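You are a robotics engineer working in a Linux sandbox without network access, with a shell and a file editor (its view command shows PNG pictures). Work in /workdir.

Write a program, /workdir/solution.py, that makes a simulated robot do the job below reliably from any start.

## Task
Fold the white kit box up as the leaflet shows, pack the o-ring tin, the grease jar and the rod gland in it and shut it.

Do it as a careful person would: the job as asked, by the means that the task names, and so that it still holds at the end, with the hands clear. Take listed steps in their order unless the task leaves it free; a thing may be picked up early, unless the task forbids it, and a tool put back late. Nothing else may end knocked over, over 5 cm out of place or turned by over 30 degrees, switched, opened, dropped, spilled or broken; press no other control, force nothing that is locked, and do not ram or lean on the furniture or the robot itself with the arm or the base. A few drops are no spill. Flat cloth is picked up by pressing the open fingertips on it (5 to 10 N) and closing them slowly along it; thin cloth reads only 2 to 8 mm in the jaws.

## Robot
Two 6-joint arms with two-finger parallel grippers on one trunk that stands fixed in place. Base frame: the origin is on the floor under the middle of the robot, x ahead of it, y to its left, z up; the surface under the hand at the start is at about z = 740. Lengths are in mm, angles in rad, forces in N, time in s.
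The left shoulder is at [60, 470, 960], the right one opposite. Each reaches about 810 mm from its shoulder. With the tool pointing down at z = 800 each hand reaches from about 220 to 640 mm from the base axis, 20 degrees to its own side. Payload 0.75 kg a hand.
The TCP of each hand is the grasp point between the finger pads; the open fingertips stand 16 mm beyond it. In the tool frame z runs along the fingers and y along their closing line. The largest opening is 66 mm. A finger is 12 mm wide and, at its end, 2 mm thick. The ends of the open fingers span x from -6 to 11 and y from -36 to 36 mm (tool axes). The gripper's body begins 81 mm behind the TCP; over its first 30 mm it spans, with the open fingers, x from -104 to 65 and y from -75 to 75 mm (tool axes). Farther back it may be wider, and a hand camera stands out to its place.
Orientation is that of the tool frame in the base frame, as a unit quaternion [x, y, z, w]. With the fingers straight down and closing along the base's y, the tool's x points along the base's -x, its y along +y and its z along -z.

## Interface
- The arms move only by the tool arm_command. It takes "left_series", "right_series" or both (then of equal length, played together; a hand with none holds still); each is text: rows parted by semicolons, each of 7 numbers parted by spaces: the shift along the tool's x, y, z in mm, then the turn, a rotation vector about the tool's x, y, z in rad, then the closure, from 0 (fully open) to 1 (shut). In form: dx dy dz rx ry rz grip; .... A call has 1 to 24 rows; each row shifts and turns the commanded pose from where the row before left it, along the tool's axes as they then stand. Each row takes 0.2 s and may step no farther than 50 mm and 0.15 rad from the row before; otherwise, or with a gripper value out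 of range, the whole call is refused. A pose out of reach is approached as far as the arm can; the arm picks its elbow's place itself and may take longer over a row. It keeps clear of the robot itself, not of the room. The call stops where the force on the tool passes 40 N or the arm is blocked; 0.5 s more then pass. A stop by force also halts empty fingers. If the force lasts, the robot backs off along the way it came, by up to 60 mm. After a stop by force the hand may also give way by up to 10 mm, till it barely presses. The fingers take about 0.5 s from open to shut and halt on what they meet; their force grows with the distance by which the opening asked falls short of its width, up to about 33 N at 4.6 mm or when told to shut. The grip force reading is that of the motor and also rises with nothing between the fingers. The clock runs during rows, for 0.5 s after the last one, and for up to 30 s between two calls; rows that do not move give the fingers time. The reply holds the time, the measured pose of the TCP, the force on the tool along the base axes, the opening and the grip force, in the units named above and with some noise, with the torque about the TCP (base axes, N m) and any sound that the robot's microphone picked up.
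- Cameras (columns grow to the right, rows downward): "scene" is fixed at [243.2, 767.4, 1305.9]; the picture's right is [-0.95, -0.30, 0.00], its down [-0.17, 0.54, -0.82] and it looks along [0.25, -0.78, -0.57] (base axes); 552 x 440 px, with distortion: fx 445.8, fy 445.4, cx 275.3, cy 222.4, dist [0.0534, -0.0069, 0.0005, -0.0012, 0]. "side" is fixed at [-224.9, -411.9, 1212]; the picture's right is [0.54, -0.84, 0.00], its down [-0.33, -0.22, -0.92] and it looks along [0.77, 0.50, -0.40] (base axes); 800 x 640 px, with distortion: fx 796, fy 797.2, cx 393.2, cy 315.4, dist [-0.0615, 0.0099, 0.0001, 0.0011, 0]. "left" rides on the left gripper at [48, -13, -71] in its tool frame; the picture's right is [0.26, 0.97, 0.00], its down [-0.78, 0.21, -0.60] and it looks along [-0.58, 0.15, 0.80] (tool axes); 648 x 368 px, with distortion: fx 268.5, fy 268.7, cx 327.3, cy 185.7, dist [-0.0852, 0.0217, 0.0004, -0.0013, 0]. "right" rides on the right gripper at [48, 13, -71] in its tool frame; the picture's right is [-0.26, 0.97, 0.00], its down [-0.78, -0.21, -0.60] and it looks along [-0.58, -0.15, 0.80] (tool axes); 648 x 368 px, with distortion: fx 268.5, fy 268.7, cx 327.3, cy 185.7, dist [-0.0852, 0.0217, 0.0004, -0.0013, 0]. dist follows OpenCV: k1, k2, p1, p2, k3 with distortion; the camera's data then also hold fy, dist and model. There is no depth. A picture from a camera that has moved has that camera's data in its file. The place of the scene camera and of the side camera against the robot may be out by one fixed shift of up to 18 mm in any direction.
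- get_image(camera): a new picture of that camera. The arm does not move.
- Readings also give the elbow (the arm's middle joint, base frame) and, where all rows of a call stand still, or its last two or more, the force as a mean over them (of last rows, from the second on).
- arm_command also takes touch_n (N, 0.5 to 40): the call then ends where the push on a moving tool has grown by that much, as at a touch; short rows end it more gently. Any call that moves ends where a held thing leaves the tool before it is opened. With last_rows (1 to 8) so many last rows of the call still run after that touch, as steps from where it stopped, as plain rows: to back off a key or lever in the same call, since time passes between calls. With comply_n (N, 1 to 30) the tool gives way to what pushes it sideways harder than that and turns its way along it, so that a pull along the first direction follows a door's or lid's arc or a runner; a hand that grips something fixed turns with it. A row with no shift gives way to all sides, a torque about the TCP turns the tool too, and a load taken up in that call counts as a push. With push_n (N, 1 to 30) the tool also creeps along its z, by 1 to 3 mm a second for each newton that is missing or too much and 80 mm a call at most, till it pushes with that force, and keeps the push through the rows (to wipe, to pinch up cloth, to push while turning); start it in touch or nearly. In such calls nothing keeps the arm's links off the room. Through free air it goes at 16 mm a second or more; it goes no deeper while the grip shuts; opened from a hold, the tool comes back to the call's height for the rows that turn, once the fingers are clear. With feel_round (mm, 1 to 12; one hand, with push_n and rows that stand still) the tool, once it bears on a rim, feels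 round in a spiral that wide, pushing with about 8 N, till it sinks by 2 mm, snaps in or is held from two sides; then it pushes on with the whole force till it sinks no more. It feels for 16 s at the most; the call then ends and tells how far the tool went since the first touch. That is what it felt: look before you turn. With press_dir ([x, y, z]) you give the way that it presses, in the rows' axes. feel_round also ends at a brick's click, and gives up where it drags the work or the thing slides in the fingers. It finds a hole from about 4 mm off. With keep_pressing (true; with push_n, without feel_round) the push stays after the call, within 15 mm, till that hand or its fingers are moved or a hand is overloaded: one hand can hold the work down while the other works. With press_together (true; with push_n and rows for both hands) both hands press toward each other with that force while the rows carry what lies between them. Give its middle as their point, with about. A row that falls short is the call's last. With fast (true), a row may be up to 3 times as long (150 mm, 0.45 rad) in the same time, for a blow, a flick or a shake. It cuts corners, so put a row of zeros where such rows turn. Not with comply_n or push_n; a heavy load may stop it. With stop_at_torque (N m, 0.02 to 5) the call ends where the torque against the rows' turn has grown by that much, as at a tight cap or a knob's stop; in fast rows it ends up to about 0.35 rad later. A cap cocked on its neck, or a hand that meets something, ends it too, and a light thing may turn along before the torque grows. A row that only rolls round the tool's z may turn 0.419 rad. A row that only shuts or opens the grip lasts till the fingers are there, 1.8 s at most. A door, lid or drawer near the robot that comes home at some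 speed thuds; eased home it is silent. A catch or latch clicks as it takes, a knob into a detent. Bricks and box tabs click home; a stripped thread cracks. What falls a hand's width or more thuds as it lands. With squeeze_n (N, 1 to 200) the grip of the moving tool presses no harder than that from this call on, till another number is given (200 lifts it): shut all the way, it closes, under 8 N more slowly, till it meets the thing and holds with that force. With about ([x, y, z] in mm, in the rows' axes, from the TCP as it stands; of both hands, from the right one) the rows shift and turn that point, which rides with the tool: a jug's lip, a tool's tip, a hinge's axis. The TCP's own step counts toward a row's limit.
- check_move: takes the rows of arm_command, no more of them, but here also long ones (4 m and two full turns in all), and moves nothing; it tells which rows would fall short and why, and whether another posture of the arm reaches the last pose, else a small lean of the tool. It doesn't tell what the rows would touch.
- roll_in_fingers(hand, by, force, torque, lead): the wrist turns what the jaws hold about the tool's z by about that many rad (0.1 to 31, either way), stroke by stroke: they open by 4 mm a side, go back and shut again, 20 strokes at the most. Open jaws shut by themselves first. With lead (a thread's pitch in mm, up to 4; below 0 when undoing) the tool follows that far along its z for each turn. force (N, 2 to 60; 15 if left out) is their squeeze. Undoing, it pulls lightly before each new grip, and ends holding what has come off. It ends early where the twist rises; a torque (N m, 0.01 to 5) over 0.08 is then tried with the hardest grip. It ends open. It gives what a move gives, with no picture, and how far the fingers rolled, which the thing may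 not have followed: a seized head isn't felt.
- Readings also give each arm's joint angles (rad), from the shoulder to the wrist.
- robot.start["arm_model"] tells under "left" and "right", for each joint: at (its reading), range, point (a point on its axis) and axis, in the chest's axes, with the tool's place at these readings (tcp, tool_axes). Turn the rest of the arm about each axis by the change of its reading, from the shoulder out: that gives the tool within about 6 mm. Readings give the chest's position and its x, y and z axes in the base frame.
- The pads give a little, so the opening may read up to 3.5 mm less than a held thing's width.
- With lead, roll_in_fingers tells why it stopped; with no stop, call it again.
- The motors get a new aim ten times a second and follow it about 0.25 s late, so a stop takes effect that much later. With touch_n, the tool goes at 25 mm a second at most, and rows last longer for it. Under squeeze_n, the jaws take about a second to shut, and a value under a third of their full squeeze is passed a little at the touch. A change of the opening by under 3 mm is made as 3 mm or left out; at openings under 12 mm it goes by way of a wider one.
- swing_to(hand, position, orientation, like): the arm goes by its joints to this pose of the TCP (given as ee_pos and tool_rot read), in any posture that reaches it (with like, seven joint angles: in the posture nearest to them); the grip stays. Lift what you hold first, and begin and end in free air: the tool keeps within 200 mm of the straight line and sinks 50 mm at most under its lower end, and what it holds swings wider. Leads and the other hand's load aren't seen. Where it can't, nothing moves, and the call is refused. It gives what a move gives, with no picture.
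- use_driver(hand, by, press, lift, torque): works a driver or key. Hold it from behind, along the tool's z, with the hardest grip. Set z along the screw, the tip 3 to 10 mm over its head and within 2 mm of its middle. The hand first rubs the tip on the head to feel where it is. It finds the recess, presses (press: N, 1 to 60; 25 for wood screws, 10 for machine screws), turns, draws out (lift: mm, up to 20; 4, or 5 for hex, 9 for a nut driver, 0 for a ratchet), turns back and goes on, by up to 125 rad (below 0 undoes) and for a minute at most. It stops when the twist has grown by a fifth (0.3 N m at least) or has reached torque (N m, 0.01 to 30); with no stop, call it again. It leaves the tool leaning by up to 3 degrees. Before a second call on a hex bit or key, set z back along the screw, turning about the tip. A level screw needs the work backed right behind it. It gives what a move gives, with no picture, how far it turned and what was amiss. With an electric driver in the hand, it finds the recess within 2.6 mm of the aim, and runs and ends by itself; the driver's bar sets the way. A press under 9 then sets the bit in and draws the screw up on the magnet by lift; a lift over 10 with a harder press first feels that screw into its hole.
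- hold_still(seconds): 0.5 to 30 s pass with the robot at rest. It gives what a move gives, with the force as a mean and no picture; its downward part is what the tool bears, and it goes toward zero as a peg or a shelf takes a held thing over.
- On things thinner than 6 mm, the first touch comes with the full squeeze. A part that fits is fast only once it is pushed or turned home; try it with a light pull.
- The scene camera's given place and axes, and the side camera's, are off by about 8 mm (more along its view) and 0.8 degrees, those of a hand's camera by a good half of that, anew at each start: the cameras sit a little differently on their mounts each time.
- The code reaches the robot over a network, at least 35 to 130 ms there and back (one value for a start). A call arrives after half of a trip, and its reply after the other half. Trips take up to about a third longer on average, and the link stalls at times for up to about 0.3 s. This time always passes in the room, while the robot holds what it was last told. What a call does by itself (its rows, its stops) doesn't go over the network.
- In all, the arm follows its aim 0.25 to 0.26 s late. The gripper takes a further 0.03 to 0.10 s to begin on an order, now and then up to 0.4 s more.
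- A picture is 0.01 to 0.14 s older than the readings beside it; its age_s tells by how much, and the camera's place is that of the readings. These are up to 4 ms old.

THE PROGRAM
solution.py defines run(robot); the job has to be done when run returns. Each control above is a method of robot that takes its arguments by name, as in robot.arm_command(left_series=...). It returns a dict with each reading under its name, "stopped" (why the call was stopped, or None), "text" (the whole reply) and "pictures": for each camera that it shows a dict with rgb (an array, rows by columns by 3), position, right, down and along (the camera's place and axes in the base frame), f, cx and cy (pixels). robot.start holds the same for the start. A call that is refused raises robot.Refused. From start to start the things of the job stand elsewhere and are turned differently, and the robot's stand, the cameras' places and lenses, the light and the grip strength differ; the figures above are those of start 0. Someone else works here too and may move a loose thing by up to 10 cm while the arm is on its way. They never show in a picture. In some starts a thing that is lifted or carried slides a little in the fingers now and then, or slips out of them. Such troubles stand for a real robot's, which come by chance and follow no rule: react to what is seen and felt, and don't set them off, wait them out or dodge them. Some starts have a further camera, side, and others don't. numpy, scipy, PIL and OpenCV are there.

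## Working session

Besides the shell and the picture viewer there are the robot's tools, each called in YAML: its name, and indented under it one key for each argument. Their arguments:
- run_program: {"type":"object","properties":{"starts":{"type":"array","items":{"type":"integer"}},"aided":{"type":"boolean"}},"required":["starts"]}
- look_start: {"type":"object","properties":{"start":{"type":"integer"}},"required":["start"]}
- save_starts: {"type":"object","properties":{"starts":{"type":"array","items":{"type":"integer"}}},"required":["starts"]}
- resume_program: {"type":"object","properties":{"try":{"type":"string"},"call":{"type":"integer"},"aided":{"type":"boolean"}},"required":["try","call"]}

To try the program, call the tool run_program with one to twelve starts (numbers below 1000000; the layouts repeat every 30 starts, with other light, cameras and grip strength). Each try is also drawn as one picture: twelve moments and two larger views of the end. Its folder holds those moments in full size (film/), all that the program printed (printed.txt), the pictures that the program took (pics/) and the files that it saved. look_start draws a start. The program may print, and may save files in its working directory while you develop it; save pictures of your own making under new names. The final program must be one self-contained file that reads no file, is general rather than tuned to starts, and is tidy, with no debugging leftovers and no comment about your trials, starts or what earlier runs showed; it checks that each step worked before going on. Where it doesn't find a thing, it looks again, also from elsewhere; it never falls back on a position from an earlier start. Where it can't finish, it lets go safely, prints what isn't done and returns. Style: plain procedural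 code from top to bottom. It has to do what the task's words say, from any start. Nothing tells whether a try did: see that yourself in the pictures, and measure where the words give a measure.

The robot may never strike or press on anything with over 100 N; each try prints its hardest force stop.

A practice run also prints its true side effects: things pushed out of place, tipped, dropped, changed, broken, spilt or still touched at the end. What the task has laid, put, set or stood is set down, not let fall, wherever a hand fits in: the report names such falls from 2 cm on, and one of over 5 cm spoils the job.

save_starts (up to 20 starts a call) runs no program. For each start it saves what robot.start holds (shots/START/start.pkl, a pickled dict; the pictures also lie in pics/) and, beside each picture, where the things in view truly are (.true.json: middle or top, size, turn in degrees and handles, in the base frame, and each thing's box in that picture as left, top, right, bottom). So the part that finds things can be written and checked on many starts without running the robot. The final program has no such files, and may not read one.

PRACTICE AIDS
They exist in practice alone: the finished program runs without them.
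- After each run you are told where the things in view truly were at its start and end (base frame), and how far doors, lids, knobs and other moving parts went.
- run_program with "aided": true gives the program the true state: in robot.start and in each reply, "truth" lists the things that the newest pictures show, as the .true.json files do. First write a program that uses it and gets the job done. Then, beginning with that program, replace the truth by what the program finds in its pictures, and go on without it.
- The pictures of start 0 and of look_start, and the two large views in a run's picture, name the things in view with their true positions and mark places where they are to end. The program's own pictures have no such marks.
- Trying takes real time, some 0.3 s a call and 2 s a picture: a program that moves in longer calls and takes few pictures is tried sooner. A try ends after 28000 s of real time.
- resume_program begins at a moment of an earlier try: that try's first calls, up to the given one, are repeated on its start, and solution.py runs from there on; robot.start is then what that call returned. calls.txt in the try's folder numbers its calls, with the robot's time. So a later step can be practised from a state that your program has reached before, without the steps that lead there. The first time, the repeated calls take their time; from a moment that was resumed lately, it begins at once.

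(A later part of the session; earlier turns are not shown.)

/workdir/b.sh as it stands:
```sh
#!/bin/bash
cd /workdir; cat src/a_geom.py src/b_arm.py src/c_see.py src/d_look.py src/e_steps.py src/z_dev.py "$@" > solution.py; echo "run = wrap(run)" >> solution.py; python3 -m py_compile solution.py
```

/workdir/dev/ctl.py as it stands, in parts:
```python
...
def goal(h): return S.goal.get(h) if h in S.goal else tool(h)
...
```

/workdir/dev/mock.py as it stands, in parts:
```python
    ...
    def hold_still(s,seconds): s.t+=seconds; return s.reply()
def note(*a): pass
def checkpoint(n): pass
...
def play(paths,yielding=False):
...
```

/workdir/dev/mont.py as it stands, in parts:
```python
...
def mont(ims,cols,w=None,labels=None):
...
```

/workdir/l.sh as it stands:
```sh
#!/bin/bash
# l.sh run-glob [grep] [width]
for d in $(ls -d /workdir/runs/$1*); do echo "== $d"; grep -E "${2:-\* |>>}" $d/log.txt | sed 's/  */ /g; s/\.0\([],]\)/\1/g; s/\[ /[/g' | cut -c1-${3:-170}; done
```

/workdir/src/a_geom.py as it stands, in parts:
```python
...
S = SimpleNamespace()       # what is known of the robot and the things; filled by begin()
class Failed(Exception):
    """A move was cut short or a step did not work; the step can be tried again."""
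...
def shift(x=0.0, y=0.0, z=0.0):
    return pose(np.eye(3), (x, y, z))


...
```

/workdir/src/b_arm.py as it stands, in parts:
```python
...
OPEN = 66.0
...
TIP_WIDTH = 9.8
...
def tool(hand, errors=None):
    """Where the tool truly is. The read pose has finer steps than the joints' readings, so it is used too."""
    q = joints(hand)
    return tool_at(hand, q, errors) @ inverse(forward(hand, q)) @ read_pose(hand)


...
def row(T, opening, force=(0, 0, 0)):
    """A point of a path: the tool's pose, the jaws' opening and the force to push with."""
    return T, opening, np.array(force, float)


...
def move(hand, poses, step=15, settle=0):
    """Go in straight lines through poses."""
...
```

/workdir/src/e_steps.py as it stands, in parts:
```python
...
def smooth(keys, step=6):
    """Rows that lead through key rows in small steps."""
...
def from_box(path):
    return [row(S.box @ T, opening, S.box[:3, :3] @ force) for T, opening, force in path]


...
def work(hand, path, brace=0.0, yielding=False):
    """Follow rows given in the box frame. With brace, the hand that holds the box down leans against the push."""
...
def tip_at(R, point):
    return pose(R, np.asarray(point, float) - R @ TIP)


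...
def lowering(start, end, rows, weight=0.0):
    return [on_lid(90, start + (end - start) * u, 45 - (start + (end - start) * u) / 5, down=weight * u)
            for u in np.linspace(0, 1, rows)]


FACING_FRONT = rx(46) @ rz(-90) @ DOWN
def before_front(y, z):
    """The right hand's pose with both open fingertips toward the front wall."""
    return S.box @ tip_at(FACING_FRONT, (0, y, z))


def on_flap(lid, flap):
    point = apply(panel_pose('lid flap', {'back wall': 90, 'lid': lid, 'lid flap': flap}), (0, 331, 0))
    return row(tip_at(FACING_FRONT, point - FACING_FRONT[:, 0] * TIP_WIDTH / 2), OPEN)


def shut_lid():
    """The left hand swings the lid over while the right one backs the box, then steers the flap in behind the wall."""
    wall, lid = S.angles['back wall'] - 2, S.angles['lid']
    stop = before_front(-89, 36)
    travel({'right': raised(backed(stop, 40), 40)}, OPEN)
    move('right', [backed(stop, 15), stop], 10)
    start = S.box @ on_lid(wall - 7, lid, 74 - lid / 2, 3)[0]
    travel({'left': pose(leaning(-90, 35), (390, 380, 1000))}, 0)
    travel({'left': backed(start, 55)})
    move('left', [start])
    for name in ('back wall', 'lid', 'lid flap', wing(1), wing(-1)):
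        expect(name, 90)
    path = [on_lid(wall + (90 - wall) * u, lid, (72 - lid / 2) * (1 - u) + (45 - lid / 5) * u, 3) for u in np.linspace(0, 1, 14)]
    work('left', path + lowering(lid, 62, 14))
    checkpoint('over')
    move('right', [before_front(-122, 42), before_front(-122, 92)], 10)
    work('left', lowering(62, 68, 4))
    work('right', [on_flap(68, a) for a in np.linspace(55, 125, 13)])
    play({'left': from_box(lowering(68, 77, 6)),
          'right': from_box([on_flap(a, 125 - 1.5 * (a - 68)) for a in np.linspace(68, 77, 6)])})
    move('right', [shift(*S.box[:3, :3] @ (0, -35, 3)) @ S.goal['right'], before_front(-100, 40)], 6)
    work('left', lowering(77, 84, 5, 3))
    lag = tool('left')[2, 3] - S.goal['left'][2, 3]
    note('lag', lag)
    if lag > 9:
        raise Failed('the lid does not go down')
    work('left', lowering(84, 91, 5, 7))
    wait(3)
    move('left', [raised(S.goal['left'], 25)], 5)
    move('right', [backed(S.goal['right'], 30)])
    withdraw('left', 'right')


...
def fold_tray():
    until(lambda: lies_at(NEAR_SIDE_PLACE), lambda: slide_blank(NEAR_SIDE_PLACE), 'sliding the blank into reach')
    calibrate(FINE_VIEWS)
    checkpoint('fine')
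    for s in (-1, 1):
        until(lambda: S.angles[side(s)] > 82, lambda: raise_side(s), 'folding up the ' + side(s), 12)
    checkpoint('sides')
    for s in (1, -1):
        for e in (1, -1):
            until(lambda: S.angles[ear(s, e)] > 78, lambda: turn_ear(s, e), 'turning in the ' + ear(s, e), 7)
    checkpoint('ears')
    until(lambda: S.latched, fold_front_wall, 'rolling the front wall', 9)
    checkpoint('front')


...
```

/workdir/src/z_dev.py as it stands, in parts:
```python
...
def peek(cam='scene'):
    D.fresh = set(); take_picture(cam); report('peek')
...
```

resume_program:
  try: "060_start3"
  call: 653
  aided: true

```text
start 3: the program ran to its end; ended at 1241 s after 37 calls; force stops 0; side effects: none; picture: runs/061_start3/film.png
truly, at the start (base frame, mm): white kit box middle [405.0, 93.0, 741.0], turned 8.0 degrees; o-ring tin middle [538.0, -180.0, 751.0], turned -177.0 degrees; white kit box inside top [405.0, 94.0, 743.0], turned 8.0 degrees; grease jar middle [359.0, -160.0, 752.0], turned 95.0 degrees; rod gland middle [637.0, -136.0, 751.0], turned 161.0 degrees; white kit box inner wall middle [431.0, -78.0, 741.0], turned to -0.0 degrees (shut 90.0, open 0.0); white kit box left side middle [284.0, 74.0, 741.0], turned to 0.0 degrees (shut 90.0, open 0.0); white kit box wall top middle [426.0, -49.0, 741.0], turned to -0.0 degrees (shut 90.0, open 0.0); white kit box left front ear middle [300.0, -37.0, 741.0], turned to -0.0 degrees (shut 90.0, open 0.0); white kit box front wall middle [422.0, -19.0, 741.0], turned to -0.0 degrees (shut 90.0, open 0.0); white kit box left back ear middle [267.0, 186.0, 741.0], turned to 0.0 degrees (shut 90.0, open 0.0); white kit box back wall middle [389.0, 205.0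, 741.0], turned to -0.0 degrees (shut 90.0, open 0.0); white kit box right front ear middle [544.0, -1.0, 741.0], turned to -0.0 degrees (shut 90.0, open 0.0); white kit box left lid wing middle [261.0, 298.0, 741.0], turned to 0.0 degrees (shut 90.0, open 0.0); white kit box right side middle [527.0, 111.0, 741.0], turned to 0.0 degrees (shut 90.0, open 0.0); white kit box lid middle [373.0, 311.0, 741.0], turned to 0.0 degrees (shut 90.0, open 0.0)
truly, at the end (base frame, mm): white kit box middle [366.0, -2.0, 741.0], turned -16.0 degrees; o-ring tin middle [316.0, -1.0, 754.0], turned 49.0 degrees; white kit box inside top [366.0, 0.0, 743.0], turned -16.0 degrees; grease jar middle [374.0, 7.0, 755.0], turned 33.0 degrees; rod gland middle [413.0, -27.0, 754.0], turned 158.0 degrees; white kit box wall top middle [343.0, -82.0, 795.0], turned to 87.1 degrees (shut 90.0, open 0.0); white kit box front wall middle [342.0, -85.0, 768.0], turned to 89.5 degrees (shut 90.0, open 0.0); white kit box inner wall middle [344.0, -78.0, 769.0], turned to 92.1 degrees (shut 90.0, open 0.0); white kit box lid flap middle [345.0, -74.0, 771.0], turned to 87.0 degrees (shut 90.0, open 0.0); white kit box left front ear middle [278.0, -64.0, 768.0], turned to 89.6 degrees (shut 90.0, open 0.0); white kit box right front ear middle [408.0, -100.0, 768.0], turned to 89.6 degrees (shut 90.0, open 0.0); white kit box lid middle [367.0, 5.0, 794.0], turned to 92.8 degrees (shut 90.0, open 0.0); white kit box left lid wing middle [278.0, 27.0, 773.0], turned to 88.9 degrees (shut 90.0, open 0.0); white kit box left side middle [273.0, 24.0, 768.0], turned to 90.1 degrees (shut 90.0, open 0.0); white kit box right lid wing middle [456.0, -23.0, 773.0], turned to 88.1 degrees (shut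 90.0, open 0.0); white kit box right side middle [458.0, -28.0, 768.0], turned to 89.9 degrees (shut 90.0, open 0.0)
truly, parts that move: white kit box inner wall turns from 90 (shut) to 0 (open) degrees: -0 at the start, -0 to 109.4 on the way, 92.1 at the end; white kit box left side turns from 90 (shut) to 0 (open) degrees: 0 at the start, 0 to 158.3 on the way, 90.1 at the end; white kit box wall top turns from 90 (shut) to 0 (open) degrees: -0 at the start, -0.3 to 98.3 on the way, 87.1 at the end; white kit box left front ear turns from 90 (shut) to 0 (open) degrees: -0 at the start, -69 to 156.6 on the way, 89.6 at the end; white kit box front wall turns from 90 (shut) to 0 (open) degrees: -0 at the start, -0.6 to 90.5 on the way, 89.5 at the end; white kit box left back ear turns from 90 (shut) to 0 (open) degrees: 0 at the start, -68.9 to 156 on the way, 89.2 at the end; white kit box back wall turns from 90 (shut) to 0 (open) degrees: -0 at the start, -4 to 86.3 on the way, 31.9 at the end; white kit box right front ear turns from 90 (shut) to 0 (open) degrees: -0 at the start, -67.9 to 156 on the way, 89.6 at the end
```

```bash
cd /workdir; ./l.sh 061 '\* ' 260; ls runs/061_start3/*.png; cat dev/mont.py
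```

```text
== /workdir/runs/061_start3
#653 * {'floor': 0, 'front wall': 89.5, 'wall top': 87.1, 'inner wall': 92.1, 'back wall': 31.8, 'lid': -0.8, 'lid flap': 69.4, 'right side': 90, 'right back ear': 89.4, 'right front ear': 89.6, 'right lid wing': 87.6, 'left side': 90.2, 'left back ear': 89.3,
#664 * truth w [364, -7, 741] -15.0 0 fw=90 wt=87 iw=92 l=62 lf=69 rs=90 rfe=90 rlw=88 ls=90 lfe=90 llw=89 o(314,-6,754|0) g(372,2,755|0) r(411,-31,754|0)
#664 * saved over
#669 * truth w [364, -7, 741] -15.0 0 fw=90 wt=87 iw=92 l=68 lf=69 rs=90 rfe=90 rlw=88 ls=90 lfe=90 llw=89 o(314,-6,754|0) g(372,2,755|0) r(411,-31,754|0)
#673 * truth w [365, -2, 741] -16.0 0 fw=90 wt=87 iw=92 l=75 lf=102 rs=90 rfe=90 rlw=88 ls=90 lfe=90 llw=89 o(315,-2,754|0) g(374,6,755|0) r(412,-27,754|0)
#679 * truth w [365, -1, 741] -16.0 0 fw=90 wt=87 iw=92 l=91 lf=88 rs=90 rfe=90 rlw=88 ls=90 lfe=90 llw=89 o(316,-1,754|0) g(374,7,755|0) r(413,-27,754|0)
#683 * truth w [365, -1, 741] -16.0 0 fw=90 wt=87 iw=92 l=92 lf=88 rs=90 rfe=90 rlw=88 ls=90 lfe=90 llw=89 o(316,-1,754|0) g(374,7,755|0) r(413,-27,754|0)
#690 * end sim 1240 real 48 Sun Dec 27 10:20:00 2026
runs/061_start3/film.png
runs/061_start3/s661_scene.png
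runs/061_start3/s662_left.png
runs/061_start3/s663_right.png
runs/061_start3/s666_scene.png
runs/061_start3/s667_left.png
runs/061_start3/s668_right.png
runs/061_start3/s670_scene.png
runs/061_start3/s671_left.png
runs/061_start3/s672_right.png
runs/061_start3/s676_scene.png
runs/061_start3/s677_left.png
runs/061_start3/s678_right.png
runs/061_start3/s680_scene.png
runs/061_start3/s681_left.png
runs/061_start3/s682_right.png
import cv2,numpy as np,sys,glob
def mont(ims,cols,w=None,labels=None):
    w=w or ims[0].shape[1]; out=[]
    for i,im in enumerate(ims):
        im=cv2.resize(im,(w,int(im.shape[0]*w/im.shape[1])),interpolation=cv2.INTER_AREA if w<im.shape[1] else cv2.INTER_CUBIC)
        if labels: cv2.putText(im,str(labels[i]),(4,16),0,0.55,(0,0,255),2)
        out.append(im)
    h=max(i.shape[0] for i in out); out=[np.pad(i,((0,h-i.shape[0]),(0,0),(0,0))) for i in out]
    while len(out)%cols: out.append(out[0]*0)
    return np.vstack([np.hstack(out[i:i+cols]) for i in range(0,len(out),cols)])
if __name__=='__main__':
    fs=sys.argv[3:]
    cv2.imwrite('/workdir/v/m.png',mont([cv2.imread(f) for f in fs],int(sys.argv[1]),int(sys.argv[2]),[f.split('/')[-1][:-4] for f in fs]))
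```

```bash
cd /workdir; python3 - <<'E'
import sys; sys.path.insert(0,'dev')
from mont import *
r='runs/061_start3/'
ims=[cv2.imread(r+f+'.png') for f in('s661_scene','s666_scene','s670_scene')]
ims=[i[100:330,150:450] for i in ims]+[cv2.imread(r+f+'.png') for f in('s663_right','s668_right','s672_right')]
cv2.imwrite('v/m.png',mont(ims,3,430))
E
```

```text
(no output)
```

View /workdir/v/m.png

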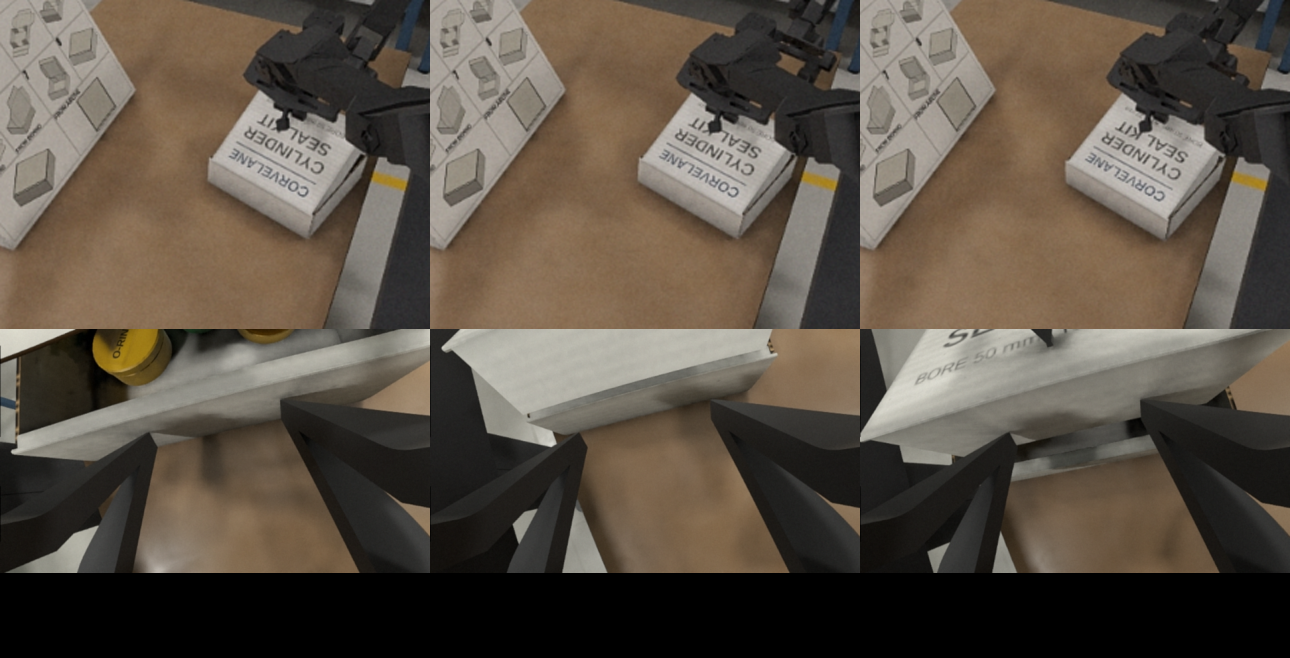

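```bash
cd /workdir; grep -E "^#(48[1-9]|50[1-8]) " runs/060_start0/log.txt | sed 's/  */ /g' | cut -c1-170;  grep -E "^#(45[2-9]) " runs/060_start21/log.txt | sed 's/  */ /g' | cut -c1-170 | head -4; grep -E "^#(49[3-9]|50[0-3]) .*truth" runs/060_start0/log.txt | cut -c1-100
```

```text
#482 roll_inner_wall/seat_tabs/move r t=843 at [ -0.5 -87. 106.4] err [ 0.1 -1.4 0.1] F [-0.6, -2.4, -8.0] op 26.2 d 507
#483 roll_inner_wall/seat_tabs/travel r t=847 at [ 0.1 -78.1 101.5] err [ 0.1 0.3 -0.8] F [-13.8, -16.6, -1.7] op 0.0 d 536
#484 roll_inner_wall/seat_tabs r t=850 at [ 0.6 -80.1 74. ] err [ 0.6 -1.7 1.7] F [11.0, 14.7, 32.9] op 0.0 d 532
#485 * pressed 0
#486 seat_tabs/withdraw/move r t=853 at [ 1.3 -78.1 117.7] err [ 1.3 0.3 -2.3] F [-2.9, -1.0, -7.3] op 0.0 d 539
#487 seat_tabs/withdraw/travel r t=856 at [ -78.9 -257.2 265.5] err [-0.9 -2.2 0.5] F [8.1, 10.6, 4.9] op 65.9 d 394
#502 straddle_front_wall/seat_tabs/move r t=878 at [ -1.5 -82.8 105.8] err [-0.9 0.8 -0.5] F [-1.5, -1.0, -8.0] op 26.0 d 531
#503 straddle_front_wall/seat_tabs/travel r t=882 at [ 0.4 -78.6 102. ] err [ 0.4 -0.2 -0.3] F [-14.3, -19.0, -0.7] op 0.0 d 557
#504 >> ['heard: click, click']
#504 straddle_front_wall/seat_tabs r t=885 at [ 0.5 -79.7 72.5] err [ 0.5 -1.3 0.2] F [7.2, 11.4, 30.4] op 0.0 d 554
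#505 * pressed 2
#506 seat_tabs/withdraw/move r t=888 at [ 0.6 -79.3 120.7] err [ 0.6 -0.9 0.7] F [-1.0, -2.0, -7.6] op 0.0 d 560
#507 seat_tabs/withdraw/travel r t=891 at [ -81.2 -280. 264.8] err [-1.2 0. -0.2] F [9.0, 10.2, 4.0] op 65.9 d 394
#453 roll_inner_wall/seat_tabs/move r t=776 at [ -1.4 -85.5 105.5] err [-0.8 0.9 -0.8] F [0.5, 1.6, -8.8] op 26.2 d 511
#454 roll_inner_wall/seat_tabs/travel r t=779 at [ -1. -76.7 102.6] err [-1. 1.7 0.4] F [-11.0, -16.0, 0.7] op 0.0 d 543
#455 roll_inner_wall/seat_tabs r t=782 at [ -0.9 -79.7 72.1] err [-0.9 -1.3 -0.2] F [10.5, 17.2, 30.1] op 0.0 d 539
#456 * pressed 2
```

```bash
cd /workdir; python3 - <<'E'
s=open('src/e_steps.py').read()
a=s.index("def on_flap("); b=s.index("def shut_lid(")
s=s[:a]+'''def on_flap(y, z, push=0.0):
    """A row with the upper corners of the right hand's open fingertips at a place before the flap."""
    return row(tip_at(FACING_FRONT, np.array([0, y, z]) - FACING_FRONT[:, 0] * TIP_WIDTH / 2), OPEN, (0, push, 0))


def tuck_flap():
    """Push the flap inward while the lid comes down, and again if it has landed on top of the front wall."""
    work('right', smooth([on_flap(-112, 94), on_flap(-86, 90), on_flap(-70, 86, 3), on_flap(-58, 86, 5)], 5))
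    peek()
    play({'left': from_box(lowering(68, 77, 7, 5)),
          'right': from_box([on_flap(-58 - 9 * u, 86 - 21 * u, 5) for u in np.linspace(0, 1, 7)])})
    for y in (-62, -58, -54):
        work('left', lowering(79, 79, 3, 6)[-1:] * 3)
        lag = tool('left')[2, 3] - S.goal['left'][2, 3]
        note('* lag', lag)
        peek()
        if lag < 6:
            return
        work('right', [on_flap(y, 65, push) for push in (6, 8, 8, 8)])
    raise Failed('the flap does not go in')


'''+s[b:]
a=s.index("    work('right', [on_flap(68, a)"); b=s.index("    work('left', lowering(84, 91, 5, 7))")
s=s[:a]+'''    tuck_flap()
    move('right', [shift(*S.box[:3, :3] @ (0, -35, 3)) @ S.goal['right'], before_front(-100, 40)], 6)
    work('left', lowering(79, 84, 4, 3))
'''+s[b:]
s=s.replace("'rolling the front wall', 9)","'rolling the front wall', 11)")
open('src/e_steps.py','w').write(s)
E
./b.sh src/y_truth.py; python3 dev/mock.py 0 2>&1 | grep -E "lever|t |lid|Error" | cut -c1-200
```

```text
Traceback (most recent call last):
  File "<string>", line 226, in lever_up
NameError: name 'SQ' is not defined. Did you mean: 'S'?
```

```bash
cd /workdir; sed -i 's/^def note(\*a): pass/def note(*a): pass\ndef peek(*a): pass\nSQ = 11/' dev/mock.py; python3 dev/mock.py 0 2>&1 | grep -E "lever|t |lid|Error" | cut -c1-200
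```

```text
   t 930.0000000000009
raise_side/lever_up/both l hand {0: -5}
raise_side/lever_up/both r hand {0: -2}
raise_side/lever_up/withdraw/move r hand {0: -7}
raise_side/lever_up/both l q5 {0: -4}
raise_side/lever_up/both l jump {0: -11}
raise_side/lever_up/both r q5 {0: -2}
raise_side/lever_up/both r jump {0: -2}
raise_side/lever_up/withdraw/move l q5 {0: -3}
raise_side/lever_up/withdraw/move r q5 {0: -1}
```

run_program:
  starts: [1,7,12,26]
  aided: true

```text
start 1: the program ran to its end; ended at 1258 s after 713 calls; force stops 5, the hardest at 40 N; side effects: none; picture: runs/062_start1/film.png
truly, at the start (base frame, mm): white kit box middle [406.0, 84.0, 741.0], turned -5.0 degrees; o-ring tin middle [422.0, -319.0, 751.0], turned -129.0 degrees; white kit box inside top [406.0, 85.0, 743.0], turned -5.0 degrees; grease jar middle [303.0, -162.0, 752.0], turned -130.0 degrees; rod gland middle [499.0, -224.0, 751.0], turned -173.0 degrees; white kit box left side middle [284.0, 95.0, 741.0], turned to 0.0 degrees (shut 90.0, open 0.0); white kit box front wall middle [396.0, -29.0, 741.0], turned to -0.0 degrees (shut 90.0, open 0.0); white kit box left front ear middle [273.0, -17.0, 741.0], turned to -0.0 degrees (shut 90.0, open 0.0); white kit box back wall middle [417.0, 196.0, 741.0], turned to -0.0 degrees (shut 90.0, open 0.0); white kit box left back ear middle [294.0, 207.0, 741.0], turned to 0.0 degrees (shut 90.0, open 0.0); white kit box wall top middle [393.0, -59.0, 741.0], turned to -0.0 degrees (shut 90.0, open 0.0); white kit box inner wall middle [390.0, -88.0, 741.0], turned to -0.0 degrees (shut 90.0, open 0.0); white kit box right side middle [529.0, 72.0, 741.0], turned to 0.0 degrees (shut 90.0, open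 0.0); white kit box right front ear middle [518.0, -40.0, 741.0], turned to -0.0 degrees (shut 90.0, open 0.0); white kit box right back ear middle [539.0, 184.0, 741.0], turned to 0.0 degrees (shut 90.0, open 0.0); white kit box lid middle [427.0, 304.0, 741.0], turned to 0.0 degrees (shut 90.0, open 0.0)
truly, at the end (base frame, mm): white kit box middle [394.0, -20.0, 741.0], turned -20.0 degrees; o-ring tin middle [343.0, -20.0, 754.0], turned -172.0 degrees; white kit box inside top [395.0, -19.0, 743.0], turned -20.0 degrees; grease jar middle [398.0, -17.0, 755.0], turned -173.0 degrees; rod gland middle [439.0, -64.0, 754.0], turned 135.0 degrees; white kit box wall top middle [365.0, -99.0, 795.0], turned to 87.6 degrees (shut 90.0, open 0.0); white kit box front wall middle [364.0, -102.0, 768.0], turned to 89.5 degrees (shut 90.0, open 0.0); white kit box left front ear middle [302.0, -75.0, 769.0], turned to 89.6 degrees (shut 90.0, open 0.0); white kit box inner wall middle [366.0, -95.0, 769.0], turned to 91.7 degrees (shut 90.0, open 0.0); white kit box right front ear middle [428.0, -122.0, 769.0], turned to 89.6 degrees (shut 90.0, open 0.0); white kit box left lid wing middle [338.0, 98.0, 865.0], turned to 84.4 degrees (shut 90.0, open 0.0); white kit box lid flap middle [422.0, 56.0, 949.0], turned to 70.8 degrees (shut 90.0, open 0.0); white kit box lid middle [433.0, 85.0, 863.0], turned to 46.1 degrees (shut 90.0, open 0.0); white kit box left side middle [303.0, 13.0, 768.0], turned to 89.0 degrees (shut 90.0, open 0.0); white kit box right side middle [485.0, -54.0, 768.0], turned to 89.0 degrees (shut 90.0, open 0.0); white kit box right lid wing middle [514.0, 32.0, 865.0], turned to 84.4 degrees (shut 90.0, open 0.0)
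truly, parts that move: white kit box left side turns from 90 (shut) to 0 (open) degrees: 0 at the start, 0 to 159.1 on the way, 89 at the end; white kit box front wall turns from 90 (shut) to 0 (open) degrees: -0 at the start, -0.1 to 90.5 on the way, 89.5 at the end; white kit box left front ear turns from 90 (shut) to 0 (open) degrees: -0 at the start, -71.7 to 156.7 on the way, 89.6 at the end; white kit box back wall turns from 90 (shut) to 0 (open) degrees: -0 at the start, -3.9 to 88.5 on the way, 49.8 at the end; white kit box left back ear turns from 90 (shut) to 0 (open) degrees: 0 at the start, -71.7 to 157 on the way, 91.1 at the end; white kit box wall top turns from 90 (shut) to 0 (open) degrees: -0 at the start, -0.4 to 98.3 on the way, 87.6 at the end; white kit box inner wall turns from 90 (shut) to 0 (open) degrees: -0 at the start, -0 to 109.1 on the way, 91.7 at the end; white kit box right side turns from 90 (shut) to 0 (open) degrees: 0 at the start, 0 to 158.6 on the way, 89 at the end
folding up the right side: stopped in row 12 (right hand): the force on the tool passed its limit at 40 N (the readings are from after the stop); the commanded pose is now the measured one; trying again
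shutting the lid: stopped in row 3 (left hand): the force on the tool passed its limit at 40 N (the readings are from after the stop); the commanded pose is now the measured one; trying again
shutting the lid: stopped in row 3 (left hand): the force on the tool passed its limit at 40 N (the readings are from after the stop); the commanded pose is now the measured one; trying again
shutting the lid: stopped in row 20 (left hand): the force on the tool passed its limit at 40 N (the readings are from after the stop); the commanded pose is now the measured one; trying again
shutting the lid: stopped in row 19 (left hand): the force on the tool passed its limit at 40 N (the readings are from after the stop); the commanded pose is now the measured one; trying again
Not done: shutting the lid, and the steps after it.

start 7: the program ran to its end; ended at 890 s after 530 calls; force stops 3, the hardest at 40 N; side effects: none; picture: runs/062_start7/film.png
truly, at the start (base frame, mm): white kit box middle [401.0, 111.0, 741.0], turned -1.0 degrees; o-ring tin middle [496.0, -212.0, 751.0], turned -165.0 degrees; white kit box inside top [401.0, 113.0, 743.0], turned -1.0 degrees; grease jar middle [422.0, -141.0, 752.0], turned -65.0 degrees; rod gland middle [587.0, -193.0, 751.0], turned 30.0 degrees; white kit box inner wall middle [399.0, -61.0, 741.0], turned to -0.0 degrees (shut 90.0, open 0.0); white kit box wall top middle [399.0, -32.0, 741.0], turned to -0.0 degrees (shut 90.0, open 0.0); white kit box left front ear middle [277.0, 0.0, 741.0], turned to -0.0 degrees (shut 90.0, open 0.0); white kit box front wall middle [400.0, -2.0, 741.0], turned to -0.0 degrees (shut 90.0, open 0.0); white kit box left side middle [278.0, 113.0, 741.0],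 turned to 0.0 degrees (shut 90.0, open 0.0); white kit box left back ear middle [279.0, 225.0, 741.0], turned to 0.0 degrees (shut 90.0, open 0.0); white kit box right front ear middle [523.0, -3.0, 741.0], turned to -0.0 degrees (shut 90.0, open 0.0); white kit box back wall middle [402.0, 224.0, 741.0], turned to -0.0 degrees (shut 90.0, open 0.0); white kit box left lid wing middle [291.0, 337.0, 741.0], turned to 0.0 degrees (shut 90.0, open 0.0); white kit box right side middle [524.0, 110.0, 741.0], turned to 0.0 degrees (shut 90.0, open 0.0); white kit box lid middle [404.0, 332.0, 741.0], turned to 0.0 degrees (shut 90.0, open 0.0)
truly, at the end (base frame, mm): white kit box middle [358.0, 139.0, 741.0], turned 3.0 degrees; o-ring tin middle [500.0, -263.0, 751.0], turned -171.0 degrees; white kit box inside top [358.0, 140.0, 743.0], turned 3.0 degrees; grease jar middle [335.0, -279.0, 752.0], turned -32.0 degrees; rod gland middle [395.0, -263.0, 751.0], turned 34.0 degrees; white kit box left back ear middle [286.0, 219.0, 768.0], turned to 87.2 degrees (shut 90.0, open 0.0); white kit box right back ear middle [421.0, 227.0, 768.0], turned to 88.0 degrees (shut 90.0, open 0.0); white kit box lid middle [345.0, 360.0, 742.0], turned to -0.0 degrees (shut 90.0, open 0.0); white kit box back wall middle [351.0, 252.0, 742.0], turned to 0.0 degrees (shut 90.0, open 0.0); white kit box left lid wing middle [233.0, 357.0, 742.0], turned to 0.2 degrees (shut 90.0, open 0.0); white kit box right lid wing middle [458.0, 369.0, 742.0], turned to 0.5 degrees (shut 90.0, open 0.0); white kit box lid flap middle [340.0, 463.0, 742.0], turned to 0.3 degrees (shut 90.0, open 0.0); white kit box left side middle [261.0, 133.0, 768.0], turned to 89.2 degrees (shut 90.0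, open 0.0); white kit box wall top middle [362.0, 55.0, 795.0], turned to 88.1 degrees (shut 90.0, open 0.0); white kit box left front ear middle [295.0, 52.0, 768.0], turned to 89.6 degrees (shut 90.0, open 0.0); white kit box right side middle [454.0, 144.0, 768.0], turned to 89.2 degrees (shut 90.0, open 0.0)
truly, parts that move: white kit box inner wall turns from 90 (shut) to 0 (open) degrees: -0 at the start, -0 to 111.8 on the way, 91.1 at the end; white kit box wall top turns from 90 (shut) to 0 (open) degrees: -0 at the start, -0.4 to 98.4 on the way, 88.1 at the end; white kit box left front ear turns from 90 (shut) to 0 (open) degrees: -0 at the start, -61.8 to 156.9 on the way, 89.6 at the end; white kit box front wall turns from 90 (shut) to 0 (open) degrees: -0 at the start, -0.6 to 90.6 on the way, 89.5 at the end; white kit box left side turns from 90 (shut) to 0 (open) degrees: 0 at the start, 0 to 156.4 on the way, 89.2 at the end; white kit box left back ear turns from 90 (shut) to 0 (open) degrees: 0 at the start, -61.8 to 155.8 on the way, 87.2 at the end; white kit box right front ear turns from 90 (shut) to 0 (open) degrees: -0 at the start, -50.5 to 155.5 on the way, 89.6 at the end; white kit box back wall turns from 90 (shut) to 0 (open) degrees: -0 at the start, -3.2 to 0.2 on the way, 0 at the end
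rolling the front wall: stopped in row 11 (right hand): the force on the tool passed its limit at 40 N (the readings are from after the stop); the commanded pose is now the measured one; trying again
rolling the front wall: stopped in row 11 (right hand): the force on the tool passed its limit at 40 N (the readings are from after the stop); the commanded pose is now the measured one; trying again
rolling the front wall: stopped in row 11 (right hand): the force on the tool passed its limit at 40 N (the readings are from after the stop); the commanded pose is now the measured one; trying again
rolling the front wall: a pose is out of reach; trying again
rolling the front wall: a pose is out of reach; trying again
rolling the front wall: a pose is out of reach; trying again
rolling the front wall: a pose is out of reach; trying again
Not done: rolling the front wall, and the steps after it.

start 12: the program ran to its end; ended at 1184 s after 665 calls; force stops 0; side effects: none; picture: runs/062_start12/film.png
truly, at the start (base frame, mm): white kit box middle [435.0, 21.0, 741.0], turned -9.0 degrees; o-ring tin middle [310.0, -276.0, 751.0], turned 56.0 degrees; white kit box inside top [435.0, 23.0, 743.0], turned -9.0 degrees; grease jar middle [302.0, -192.0, 752.0], turned 94.0 degrees; rod gland middle [549.0, -233.0, 751.0], turned 180.0 degrees; white kit box left side middle [313.0, 40.0, 741.0], turned to 0.0 degrees (shut 90.0, open 0.0); white kit box left back ear middle [331.0, 151.0, 741.0], turned to 0.0 degrees (shut 90.0, open 0.0); white kit box back wall middle [453.0, 133.0, 741.0], turned to -0.0 degrees (shut 90.0, open 0.0); white kit box left front ear middle [296.0, -71.0, 741.0], turned to -0.0 degrees (shut 90.0, open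 0.0); white kit box left lid wing middle [359.0, 261.0, 741.0], turned to 0.0 degrees (shut 90.0, open 0.0); white kit box front wall middle [417.0, -91.0, 741.0], turned to -0.0 degrees (shut 90.0, open 0.0); white kit box lid middle [470.0, 240.0, 741.0], turned to 0.0 degrees (shut 90.0, open 0.0); white kit box wall top middle [413.0, -120.0, 741.0], turned to -0.0 degrees (shut 90.0, open 0.0); white kit box right side middle [557.0, 2.0, 741.0], turned to 0.0 degrees (shut 90.0, open 0.0); white kit box right back ear middle [574.0, 113.0, 741.0], turned to 0.0 degrees (shut 90.0, open 0.0); white kit box inner wall middle [408.0, -149.0, 741.0], turned to -0.0 degrees (shut 90.0, open 0.0)
truly, at the end (base frame, mm): white kit box middle [375.0, 13.0, 741.0], turned -16.0 degrees; o-ring tin middle [325.0, 15.0, 754.0], turned 4.0 degrees; white kit box inside top [376.0, 15.0, 743.0], turned -16.0 degrees; grease jar middle [382.0, 24.0, 755.0], turned 29.0 degrees; rod gland middle [423.0, -13.0, 754.0], turned 140.0 degrees; white kit box wall top middle [353.0, -67.0, 794.0], turned to 93.9 degrees (shut 90.0, open 0.0); white kit box lid flap middle [355.0, -59.0, 786.0], turned to 90.5 degrees (shut 90.0, open 0.0); white kit box front wall middle [352.0, -70.0, 768.0], turned to 89.5 degrees (shut 90.0, open 0.0); white kit box left front ear middle [288.0, -49.0, 768.0], turned to 89.6 degrees (shut 90.0, open 0.0); white kit box inner wall middle [354.0, -64.0, 768.0], turned to 85.3 degrees (shut 90.0, open 0.0); white kit box right front ear middle [417.0, -85.0, 768.0], turned to 89.6 degrees (shut 90.0, open 0.0); white kit box lid middle [377.0, 21.0, 801.0], turned to 88.0 degrees (shut 90.0, open 0.0); white kit box left lid wing middle [287.0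, 40.0, 781.0], turned to 89.3 degrees (shut 90.0, open 0.0); white kit box left side middle [282.0, 39.0, 768.0], turned to 90.2 degrees (shut 90.0, open 0.0); white kit box right lid wing middle [465.0, -9.0, 781.0], turned to 88.3 degrees (shut 90.0, open 0.0); white kit box left back ear middle [333.0, 112.0, 768.0], turned to 89.5 degrees (shut 90.0, open 0.0)
truly, parts that move: white kit box left side turns from 90 (shut) to 0 (open) degrees: 0 at the start, 0 to 154 on the way, 90.2 at the end; white kit box left back ear turns from 90 (shut) to 0 (open) degrees: 0 at the start, -54.4 to 157.1 on the way, 89.5 at the end; white kit box back wall turns from 90 (shut) to 0 (open) degrees: -0 at the start, -2.7 to 88.5 on the way, 31.5 at the end; white kit box left front ear turns from 90 (shut) to 0 (open) degrees: -0 at the start, -54.5 to 156.4 on the way, 89.6 at the end; white kit box left lid wing turns from 90 (shut) to 0 (open) degrees: 0 at the start, -0.3 to 153.5 on the way, 89.3 at the end; white kit box front wall turns from 90 (shut) to 0 (open) degrees: -0 at the start, -0.1 to 90.6 on the way, 89.5 at the end; white kit box lid turns from 90 (shut) to 0 (open) degrees: 0 at the start, -9.7 to 88 on the way, 88 at the end; white kit box wall top turns from 90 (shut) to 0 (open) degrees: -0 at the start, -0.3 to 98.5 on the way, 93.9 at the end
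shutting the lid: the flap does not go in; trying again
The box is folded, packed and shut.

start 26: the program ran to its end; ended at 1232 s after 667 calls; force stops 1, the hardest at 40 N; side effects: none; picture: runs/062_start26/film.png
truly, at the start (base frame, mm): white kit box middle [388.0, 42.0, 741.0], turned -6.0 degrees; o-ring tin middle [306.0, -241.0, 751.0], turned -98.0 degrees; white kit box inside top [388.0, 44.0, 743.0], turned -6.0 degrees; grease jar middle [536.0, -163.0, 752.0], turned 99.0 degrees; rod gland middle [406.0, -210.0, 751.0], turned -26.0 degrees; white kit box left side middle [265.0, 54.0, 741.0], turned to 0.0 degrees (shut 90.0, open 0.0); white kit box back wall middle [399.0, 155.0, 741.0], turned to -0.0 degrees (shut 90.0, open 0.0); white kit box front wall middle [377.0, -70.0, 741.0], turned to -0.0 degrees (shut 90.0, open 0.0); white kit box left back ear middle [276.0, 166.0, 741.0], turned to 0.0 degrees (shut 90.0, open 0.0); white kit box left front ear middle [255.0, -58.0, 741.0], turned to -0.0 degrees (shut 90.0, open 0.0); white kit box wall top middle [374.0, -100.0, 741.0], turned to -0.0 degrees (shut 90.0, open 0.0); white kit box right side middle [511.0, 30.0, 741.0], turned to 0.0 degrees (shut 90.0, open 0.0); white kit box inner wall middle [371.0, -129.0, 741.0], turned to -0.0 degrees (shut 90.0, open 0.0); white kit box right back ear middle [521.0, 142.0, 741.0], turned to 0.0 degrees (shut 90.0, open 0.0); white kit box right front ear middle [499.0, -82.0, 741.0], turned to -0.0 degrees (shut 90.0, open 0.0); white kit box lid middle [410.0, 263.0, 741.0], turned to 0.0 degrees (shut 90.0, open 0.0)
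truly, at the end (base frame, mm): white kit box middle [371.0, 11.0, 741.0], turned -15.0 degrees; o-ring tin middle [321.0, 13.0, 754.0], turned -115.0 degrees; white kit box inside top [372.0, 13.0, 743.0], turned -15.0 degrees; grease jar middle [378.0, 22.0, 755.0], turned 51.0 degrees; rod gland middle [420.0, -13.0, 754.0], turned -79.0 degrees; white kit box wall top middle [349.0, -69.0, 794.0], turned to 93.5 degrees (shut 90.0, open 0.0); white kit box front wall middle [348.0, -72.0, 768.0], turned to 89.5 degrees (shut 90.0, open 0.0); white kit box left front ear middle [284.0, -51.0, 768.0], turned to 89.6 degrees (shut 90.0, open 0.0); white kit box inner wall middle [350.0, -65.0, 768.0], turned to 85.7 degrees (shut 90.0, open 0.0); white kit box lid flap middle [351.0, -61.0, 769.0], turned to 86.4 degrees (shut 90.0, open 0.0); white kit box right front ear middle [413.0, -87.0, 768.0], turned to 89.6 degrees (shut 90.0, open 0.0); white kit box lid middle [373.0, 18.0, 793.0], turned to 93.3 degrees (shut 90.0, open 0.0); white kit box left lid wing middle [283.0, 40.0, 772.0], turned to 89.3 degrees (shut 90.0, open 0.0); white kit box left side middle [278.0, 37.0, 768.0], turned to 89.7 degrees (shut 90.0, open 0.0); white kit box left back ear middle [329.0, 110.0, 768.0], turned to 89.5 degrees (shut 90.0, open 0.0); white kit box right lid wing middle [462.0, -9.0, 772.0], turned to 88.2 degrees (shut 90.0, open 0.0)
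truly, parts that move: white kit box left side turns from 90 (shut) to 0 (open) degrees: 0 at the start, 0 to 159.2 on the way, 89.7 at the end; white kit box back wall turns from 90 (shut) to 0 (open) degrees: -0 at the start, -3.4 to 88.1 on the way, 32.6 at the end; white kit box front wall turns from 90 (shut) to 0 (open) degrees: -0 at the start, -7.6 to 90.5 on the way, 89.5 at the end; white kit box left back ear turns from 90 (shut) to 0 (open) degrees: 0 at the start, -72.2 to 156.3 on the way, 89.5 at the end; white kit box left front ear turns from 90 (shut) to 0 (open) degrees: -0 at the start, -72.2 to 156.7 on the way, 89.6 at the end; white kit box wall top turns from 90 (shut) to 0 (open) degrees: -0 at the start, -0.3 to 98.5 on the way, 93.5 at the end; white kit box right side turns from 90 (shut) to 0 (open) degrees: 0 at the start, 0 to 159.1 on the way, 90.8 at the end; white kit box inner wall turns from 90 (shut) to 0 (open) degrees: -0 at the start, -0 to 109.4 on the way, 85.7 at the end
turning in the right back ear: the jaws missed the ear; trying again
rolling the front wall: stopped in row 11 (right hand): the force on the tool passed its limit at 40 N (the readings are from after the stop); the commanded pose is now the measured one; trying again
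The box is folded, packed and shut.
```

```bash
cd /workdir; ./l.sh 062 '\* (print|pinched|pressed|end|crash|lag|truth peek)|>> ..stop' 190 | sed -E 's/ o\(.*//; s/truth peek \[[^]]*\] [-0-9.]+ [0-9]+//; s/ (fw|wt|iw|.fe|.be|.lw)=[0-9]+//g' | tr '\n' '|' | sed 's/|== /\n== /g; s/#[0-9]* \* //g'
```

```text
== /workdir/runs/062_start1|pinched [52.8, 50.9]|||pinched [52.1, 49.8]|||pinched [51.3, 50.9]| ls=20| ls=32|pinched [43.7, 50.9]| rs=20 ls=90 lfe=-36| rs=6 ls=90 lfe=-36|#264 >> ['stopped in row 12 (right hand): the force on the tool passed its limit at 40 N (the readings are from after the stop); the commanded pose is now the measured one']|print folding up the right side: stopped in row 12 (right hand): the force on the tool passed its limit at 40 N (the readings are from after the stop); the commanded pose is now the m|pressed 2| l=76 lf=88 rs=90 ls=90|lag 15.262459789313539| l=78 lf=81 rs=90 ls=90|#644 >> ['stopped in row 3 (left hand): the force on the tool passed its limit at 40 N (the readings are from after the stop); the commanded pose is now the measured one']|print shutting the lid: stopped in row 3 (left hand): the force on the tool passed its limit at 40 N (the readings are from after the stop); the commanded pose is now the measured one|#663 >> ['stopped in row 3 (left hand): the force on the tool passed its limit at 40 N (the readings are from after the stop); the commanded pose is now the measured one']|print shutting the lid: stopped in row 3 (left hand): the force on the tool passed its limit at 40 N (the readings are from after the stop); the commanded pose is now the measured one|#682 >> ['stopped in row 20 (left hand): the force on the tool passed its limit at 40 N (the readings are from after the stop); the commanded pose is now the measured one']|print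 shutting the lid: stopped in row 20 (left hand): the force on the tool passed its limit at 40 N (the readings are from after the stop); the commanded pose is now the measured on|#701 >> ['stopped in row 19 (left hand): the force on the tool passed its limit at 40 N (the readings are from after the stop); the commanded pose is now the measured one']|print shutting the lid: stopped in row 19 (left hand): the force on the tool passed its limit at 40 N (the readings are from after the stop); the commanded pose is now the measured on|print Not done: shutting the lid, and the steps after it.|end sim 1257 real 773 Sun Dec 27 10:24:02 2026
== /workdir/runs/062_start12|pinched [52.6, 52.6]|||pinched [53.4, 53]|||pinched [51.9, 51.9]| ls=19||pinched [53.4, 53]| ls=23| ls=35|pinched [46, 49.9]| rs=20 ls=87 lfe=-27| rs=32 ls=87 lfe=-27|pressed 2| l=75 lf=94 rs=90 ls=90|lag 16.080925215584216| l=74 lf=90 rs=90 ls=90|lag 15.98371943511404| l=74 lf=92 rs=90 ls=90|lag 15.875527514958208| l=74 lf=96 rs=90 ls=90|print shutting the lid: the flap does not go in; trying again|print The box is folded, packed and shut.|end sim 1183 real 745 Sun Dec 27 10:23:54 2026
== /workdir/runs/062_start26|pinched [54.3, 51]|||pinched [54.1, 52]| ls=22| ls=35|pinched [51.2, 47.1]| rs=20 ls=90 lbe=-37| rs=32 ls=90 lbe=-37|print turning in the right back ear: the jaws missed the ear; trying again|#455 >> ['stopped in row 11 (right hand): the force on the tool passed its limit at 40 N (the readings are from after the stop); the commanded pose is now the measured one']|print rolling the front wall: stopped in row 11 (right hand): the force on the tool passed its limit at 40 N (the readings are from after the stop); the commanded pose is now the meas|pressed 2| l=76 lf=91 rs=91 ls=90|lag 16.697201470343998| l=74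 lf=92 rs=91 ls=90|lag 16.40721908801197| l=74 lf=96 rs=91 ls=90|lag -10.895383192543704| l=88 lf=90 rs=91 ls=90|print The box is folded, packed and shut.|end sim 1231 real 747 Sun Dec 27 10:24:02 2026
== /workdir/runs/062_start7|pinched [52.2, 51.2]|||pinched [52.5, 52.2]| ls=19| ls=32|pinched [51.2, 54.7]| rs=20 ls=88 lfe=-31| rs=32 ls=88 lfe=-31|pressed 0|#452 >> ['stopped in row 11 (right hand): the force on the tool passed its limit at 40 N (the readings are from after the stop); the commanded pose is now the measured one']|print rolling the front wall: stopped in row 11 (right hand): the force on the tool passed its limit at 40 N (the readings are from after the stop); the commanded pose is now the meas|#473 >> ['stopped in row 11 (right hand): the force on the tool passed its limit at 40 N (the readings are from after the stop); the commanded pose is now the measured one']|print rolling the front wall: stopped in row 11 (right hand): the force on the tool passed its limit at 40 N (the readings are from after the stop); the commanded pose is now the meas|print rolling the front wall: stopped in row 11 (right hand): the force on the tool passed its limit at 40 N (the readings are from after the stop); the commanded pose is now the meas|print rolling the front wall: a pose is out of reach; trying again|print rolling the front wall: a pose is out of reach; trying again|print rolling the front wall: a pose is out of reach; trying again|print rolling the front wall: a pose is out of reach; trying again|print Not done: rolling the front wall, and the steps after it.|end sim 889 real 556 Sun Dec 27 10:24:02 2026|
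```

```bash
cd /workdir; sed -n '/saved over/,/print The/p' runs/062_start26/log.txt | sed -E 's/ o\(.*//; s/ (fw|wt|iw|.fe|.be|.lw|.s)=[0-9]+//g; s/  */ /g; s/^#[0-9]* //' | cut -c1-130 | head -22; grep "truth look" runs/062_start26/log.txt | tail -2 | cut -c1-60; sed -n '/saved fine/,/pinched/p' runs/062_start26/log.txt | tail -7 | sed 's/  */ /g' | cut -c1-130;  grep -A9 -m1 pinched runs/062_start26/log.txt | sed 's/  */ /g' | cut -c1-130
```

```text
* saved over
shut_lid/move r t=1193 at [ 0.4 -137.8 99.8] err [ 0.4 -2.3 -1.3] F [0.4, -1.5, -8.0] op 65.8 d 301
shut_lid l t=1194 at [ 3.5 -28.6 120.8] err [ 3.5 0.8 -0.4] F [-10.8, 16.4, 2.5] op 0.0 d 524
shut_lid/tuck_flap r t=1198 at [ -0.5 -71.9 95.6] err [-0.5 3. 3.9] F [-7.3, -11.5, 7.0] op 65.8 d 351
* truth peek [368.0, 6.0, 741.0] -16.0 0 l=76 lf=91
shut_lid/tuck_flap l t=1200 at [ 5.3 -35.7 114.1] err [ 5.3 0.9 12.5] F [-14.0, 22.3, 18.6] op 0.0 d 530
shut_lid/tuck_flap r t=1200 at [ -0.1 -81.1 73.9] err [-0.1 2.8 3.2] F [0.8, 0.0, 5.5] op 65.8 d 343
shut_lid/tuck_flap l t=1202 at [ 5.5 -36.3 113.8] err [ 5.5 1.4 16.7] F [-14.6, 25.2, 23.3] op 0.0 d 531
* lag 16.697201470343998
* truth peek [371.0, 4.0, 741.0] -16.0 0 l=74 lf=92
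shut_lid/tuck_flap r t=1203 at [ 3.2 -79.1 70.6] err [ 3.2 -0.2 0. ] F [-12.7, -27.4, 11.0] op 65.8 d 348
shut_lid/tuck_flap l t=1205 at [ 6. -36. 113.6] err [ 6. 1.7 16.4] F [-12.2, 21.7, 23.1] op 0.0 d 531
* lag 16.40721908801197
* truth peek [371.0, 4.0, 741.0] -16.0 0 l=74 lf=96
shut_lid/tuck_flap r t=1206 at [ -0.9 -67. 75.6] err [-0.9 7.9 4.9] F [-6.6, -7.6, 3.2] op 65.8 d 351
shut_lid/tuck_flap l t=1208 at [ 1.9 -33.9 86.3] err [ 1.9 3.8 -10.9] F [0.6, 0.8, 5.1] op 0.0 d 531
* lag -10.895383192543704
* truth peek [371.0, 12.0, 741.0] -15.0 0 l=88 lf=90
shut_lid/move r t=1211 at [ -1.3 -114. 48.8] err [-1.3 -0.5 -0.3] F [1.1, 1.7, 5.2] op 65.8 d 320
shut_lid l t=1212 at [ 0.9 -37.5 77.3] err [ 0.9 2.4 -8.5] F [-10.0, 15.3, 4.6] op 0.0 d 533
shut_lid l t=1214 at [ 1.2 -40.3 68.5] err [ 1.2 1. -1.3] F [-12.6, 16.9, 15.1] op 0.0 d 536
shut_lid/move l t=1220 at [ 2.2 -40.8 94. ] err [ 2.2 0.4 -0.8] F [-1.1, 2.2, -8.4] op 0.0 d 538
#633 * truth look [364.0, -9.0, 741.0] -15.0 0 fw=90 wt=86 i
#667 * truth look [371.0, 11.0, 741.0] -15.0 0 fw=90 wt=94 i
#138 lever_up/come_down/move l t=218 at [-129.2 72.2 33.3] err [0.1 1.2 0.4] F [2.6, -2.2, 5.2] op 56.7 d 359
#139 lever_up/come_down/travel r t=220 at [-128.9 -71.1 120. ] err [ 0.4 0.6 -0. ] F [-8.0, -12.4, 2.2] op 56.7 d 432
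#141 lever_up/come_down/move r t=222 at [-130.8 -72.9 31.1] err [-1.5 -1.2 -1.8] F [-0.4, -1.6, 5.1] op 56.7 d 424
#142 raise_side/lever_up/both l t=226 at [-117.2 70.9 19. ] err [ 1.8 -0. -0.2] F [-7.5, 2.7, 15.1] op 56.7 d 375
#142 raise_side/lever_up/both r t=226 at [-120.1 -70.4 19.6] err [-1.1 1.2 0.5] F [-3.7, -0.1, 20.0] op 56.7 d 437
#142 * down
#144 * pinched [54.3, 51.0]
#144 * pinched [54.3, 51.0]
#145 raise_side/lever_up/both l t=239 at [-112.7 71.3 27.8] err [-1.6 -3. -0.7] F [-7.5, 1.4, 15.3] op 49.4 d 431
#145 raise_side/lever_up/both r t=239 at [-115.5 -72.4 28.7] err [-4.5 2.6 0.2] F [-11.1, -6.5, 18.1] op 48.1 d 481
#146 * truth peek [433.0, 41.0, 742.0] -2.0 0 o(337,-278,751|0) g(546,-263,752|0) r(441,-264,751|0)
#147 raise_side/lever_up/both l t=240 at [-105.7 71.3 29.2] err [-1. -2.6 -3.5] F [-7.5, -0.8, 14.0] op 42.1 d 468
#147 raise_side/lever_up/both r t=240 at [-107.6 -72.5 29.6] err [-3. 2.1 -3.1] F [-9.4, -4.8, 15.5] op 40.6 d 514
#148 * truth peek [433.0, 41.0, 742.0] -2.0 0 o(337,-278,751|0) g(546,-263,752|0) r(441,-264,751|0)
#149 * lever {'left': 42.9, 'right': 41.3}
#150 raise_side/lever_up/both l t=245 at [-104. 73.1 45.3] err [ 0.7 -0.9 0.6] F [11.9, -11.2, -9.5] op 42.4 d 468
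#150 raise_side/lever_up/both r t=245 at [-103.8 -74.6 44.7] err [ 0.8 -0. -0. ] F [13.7, 14.9, -8.5] op 41.6 d 513
```

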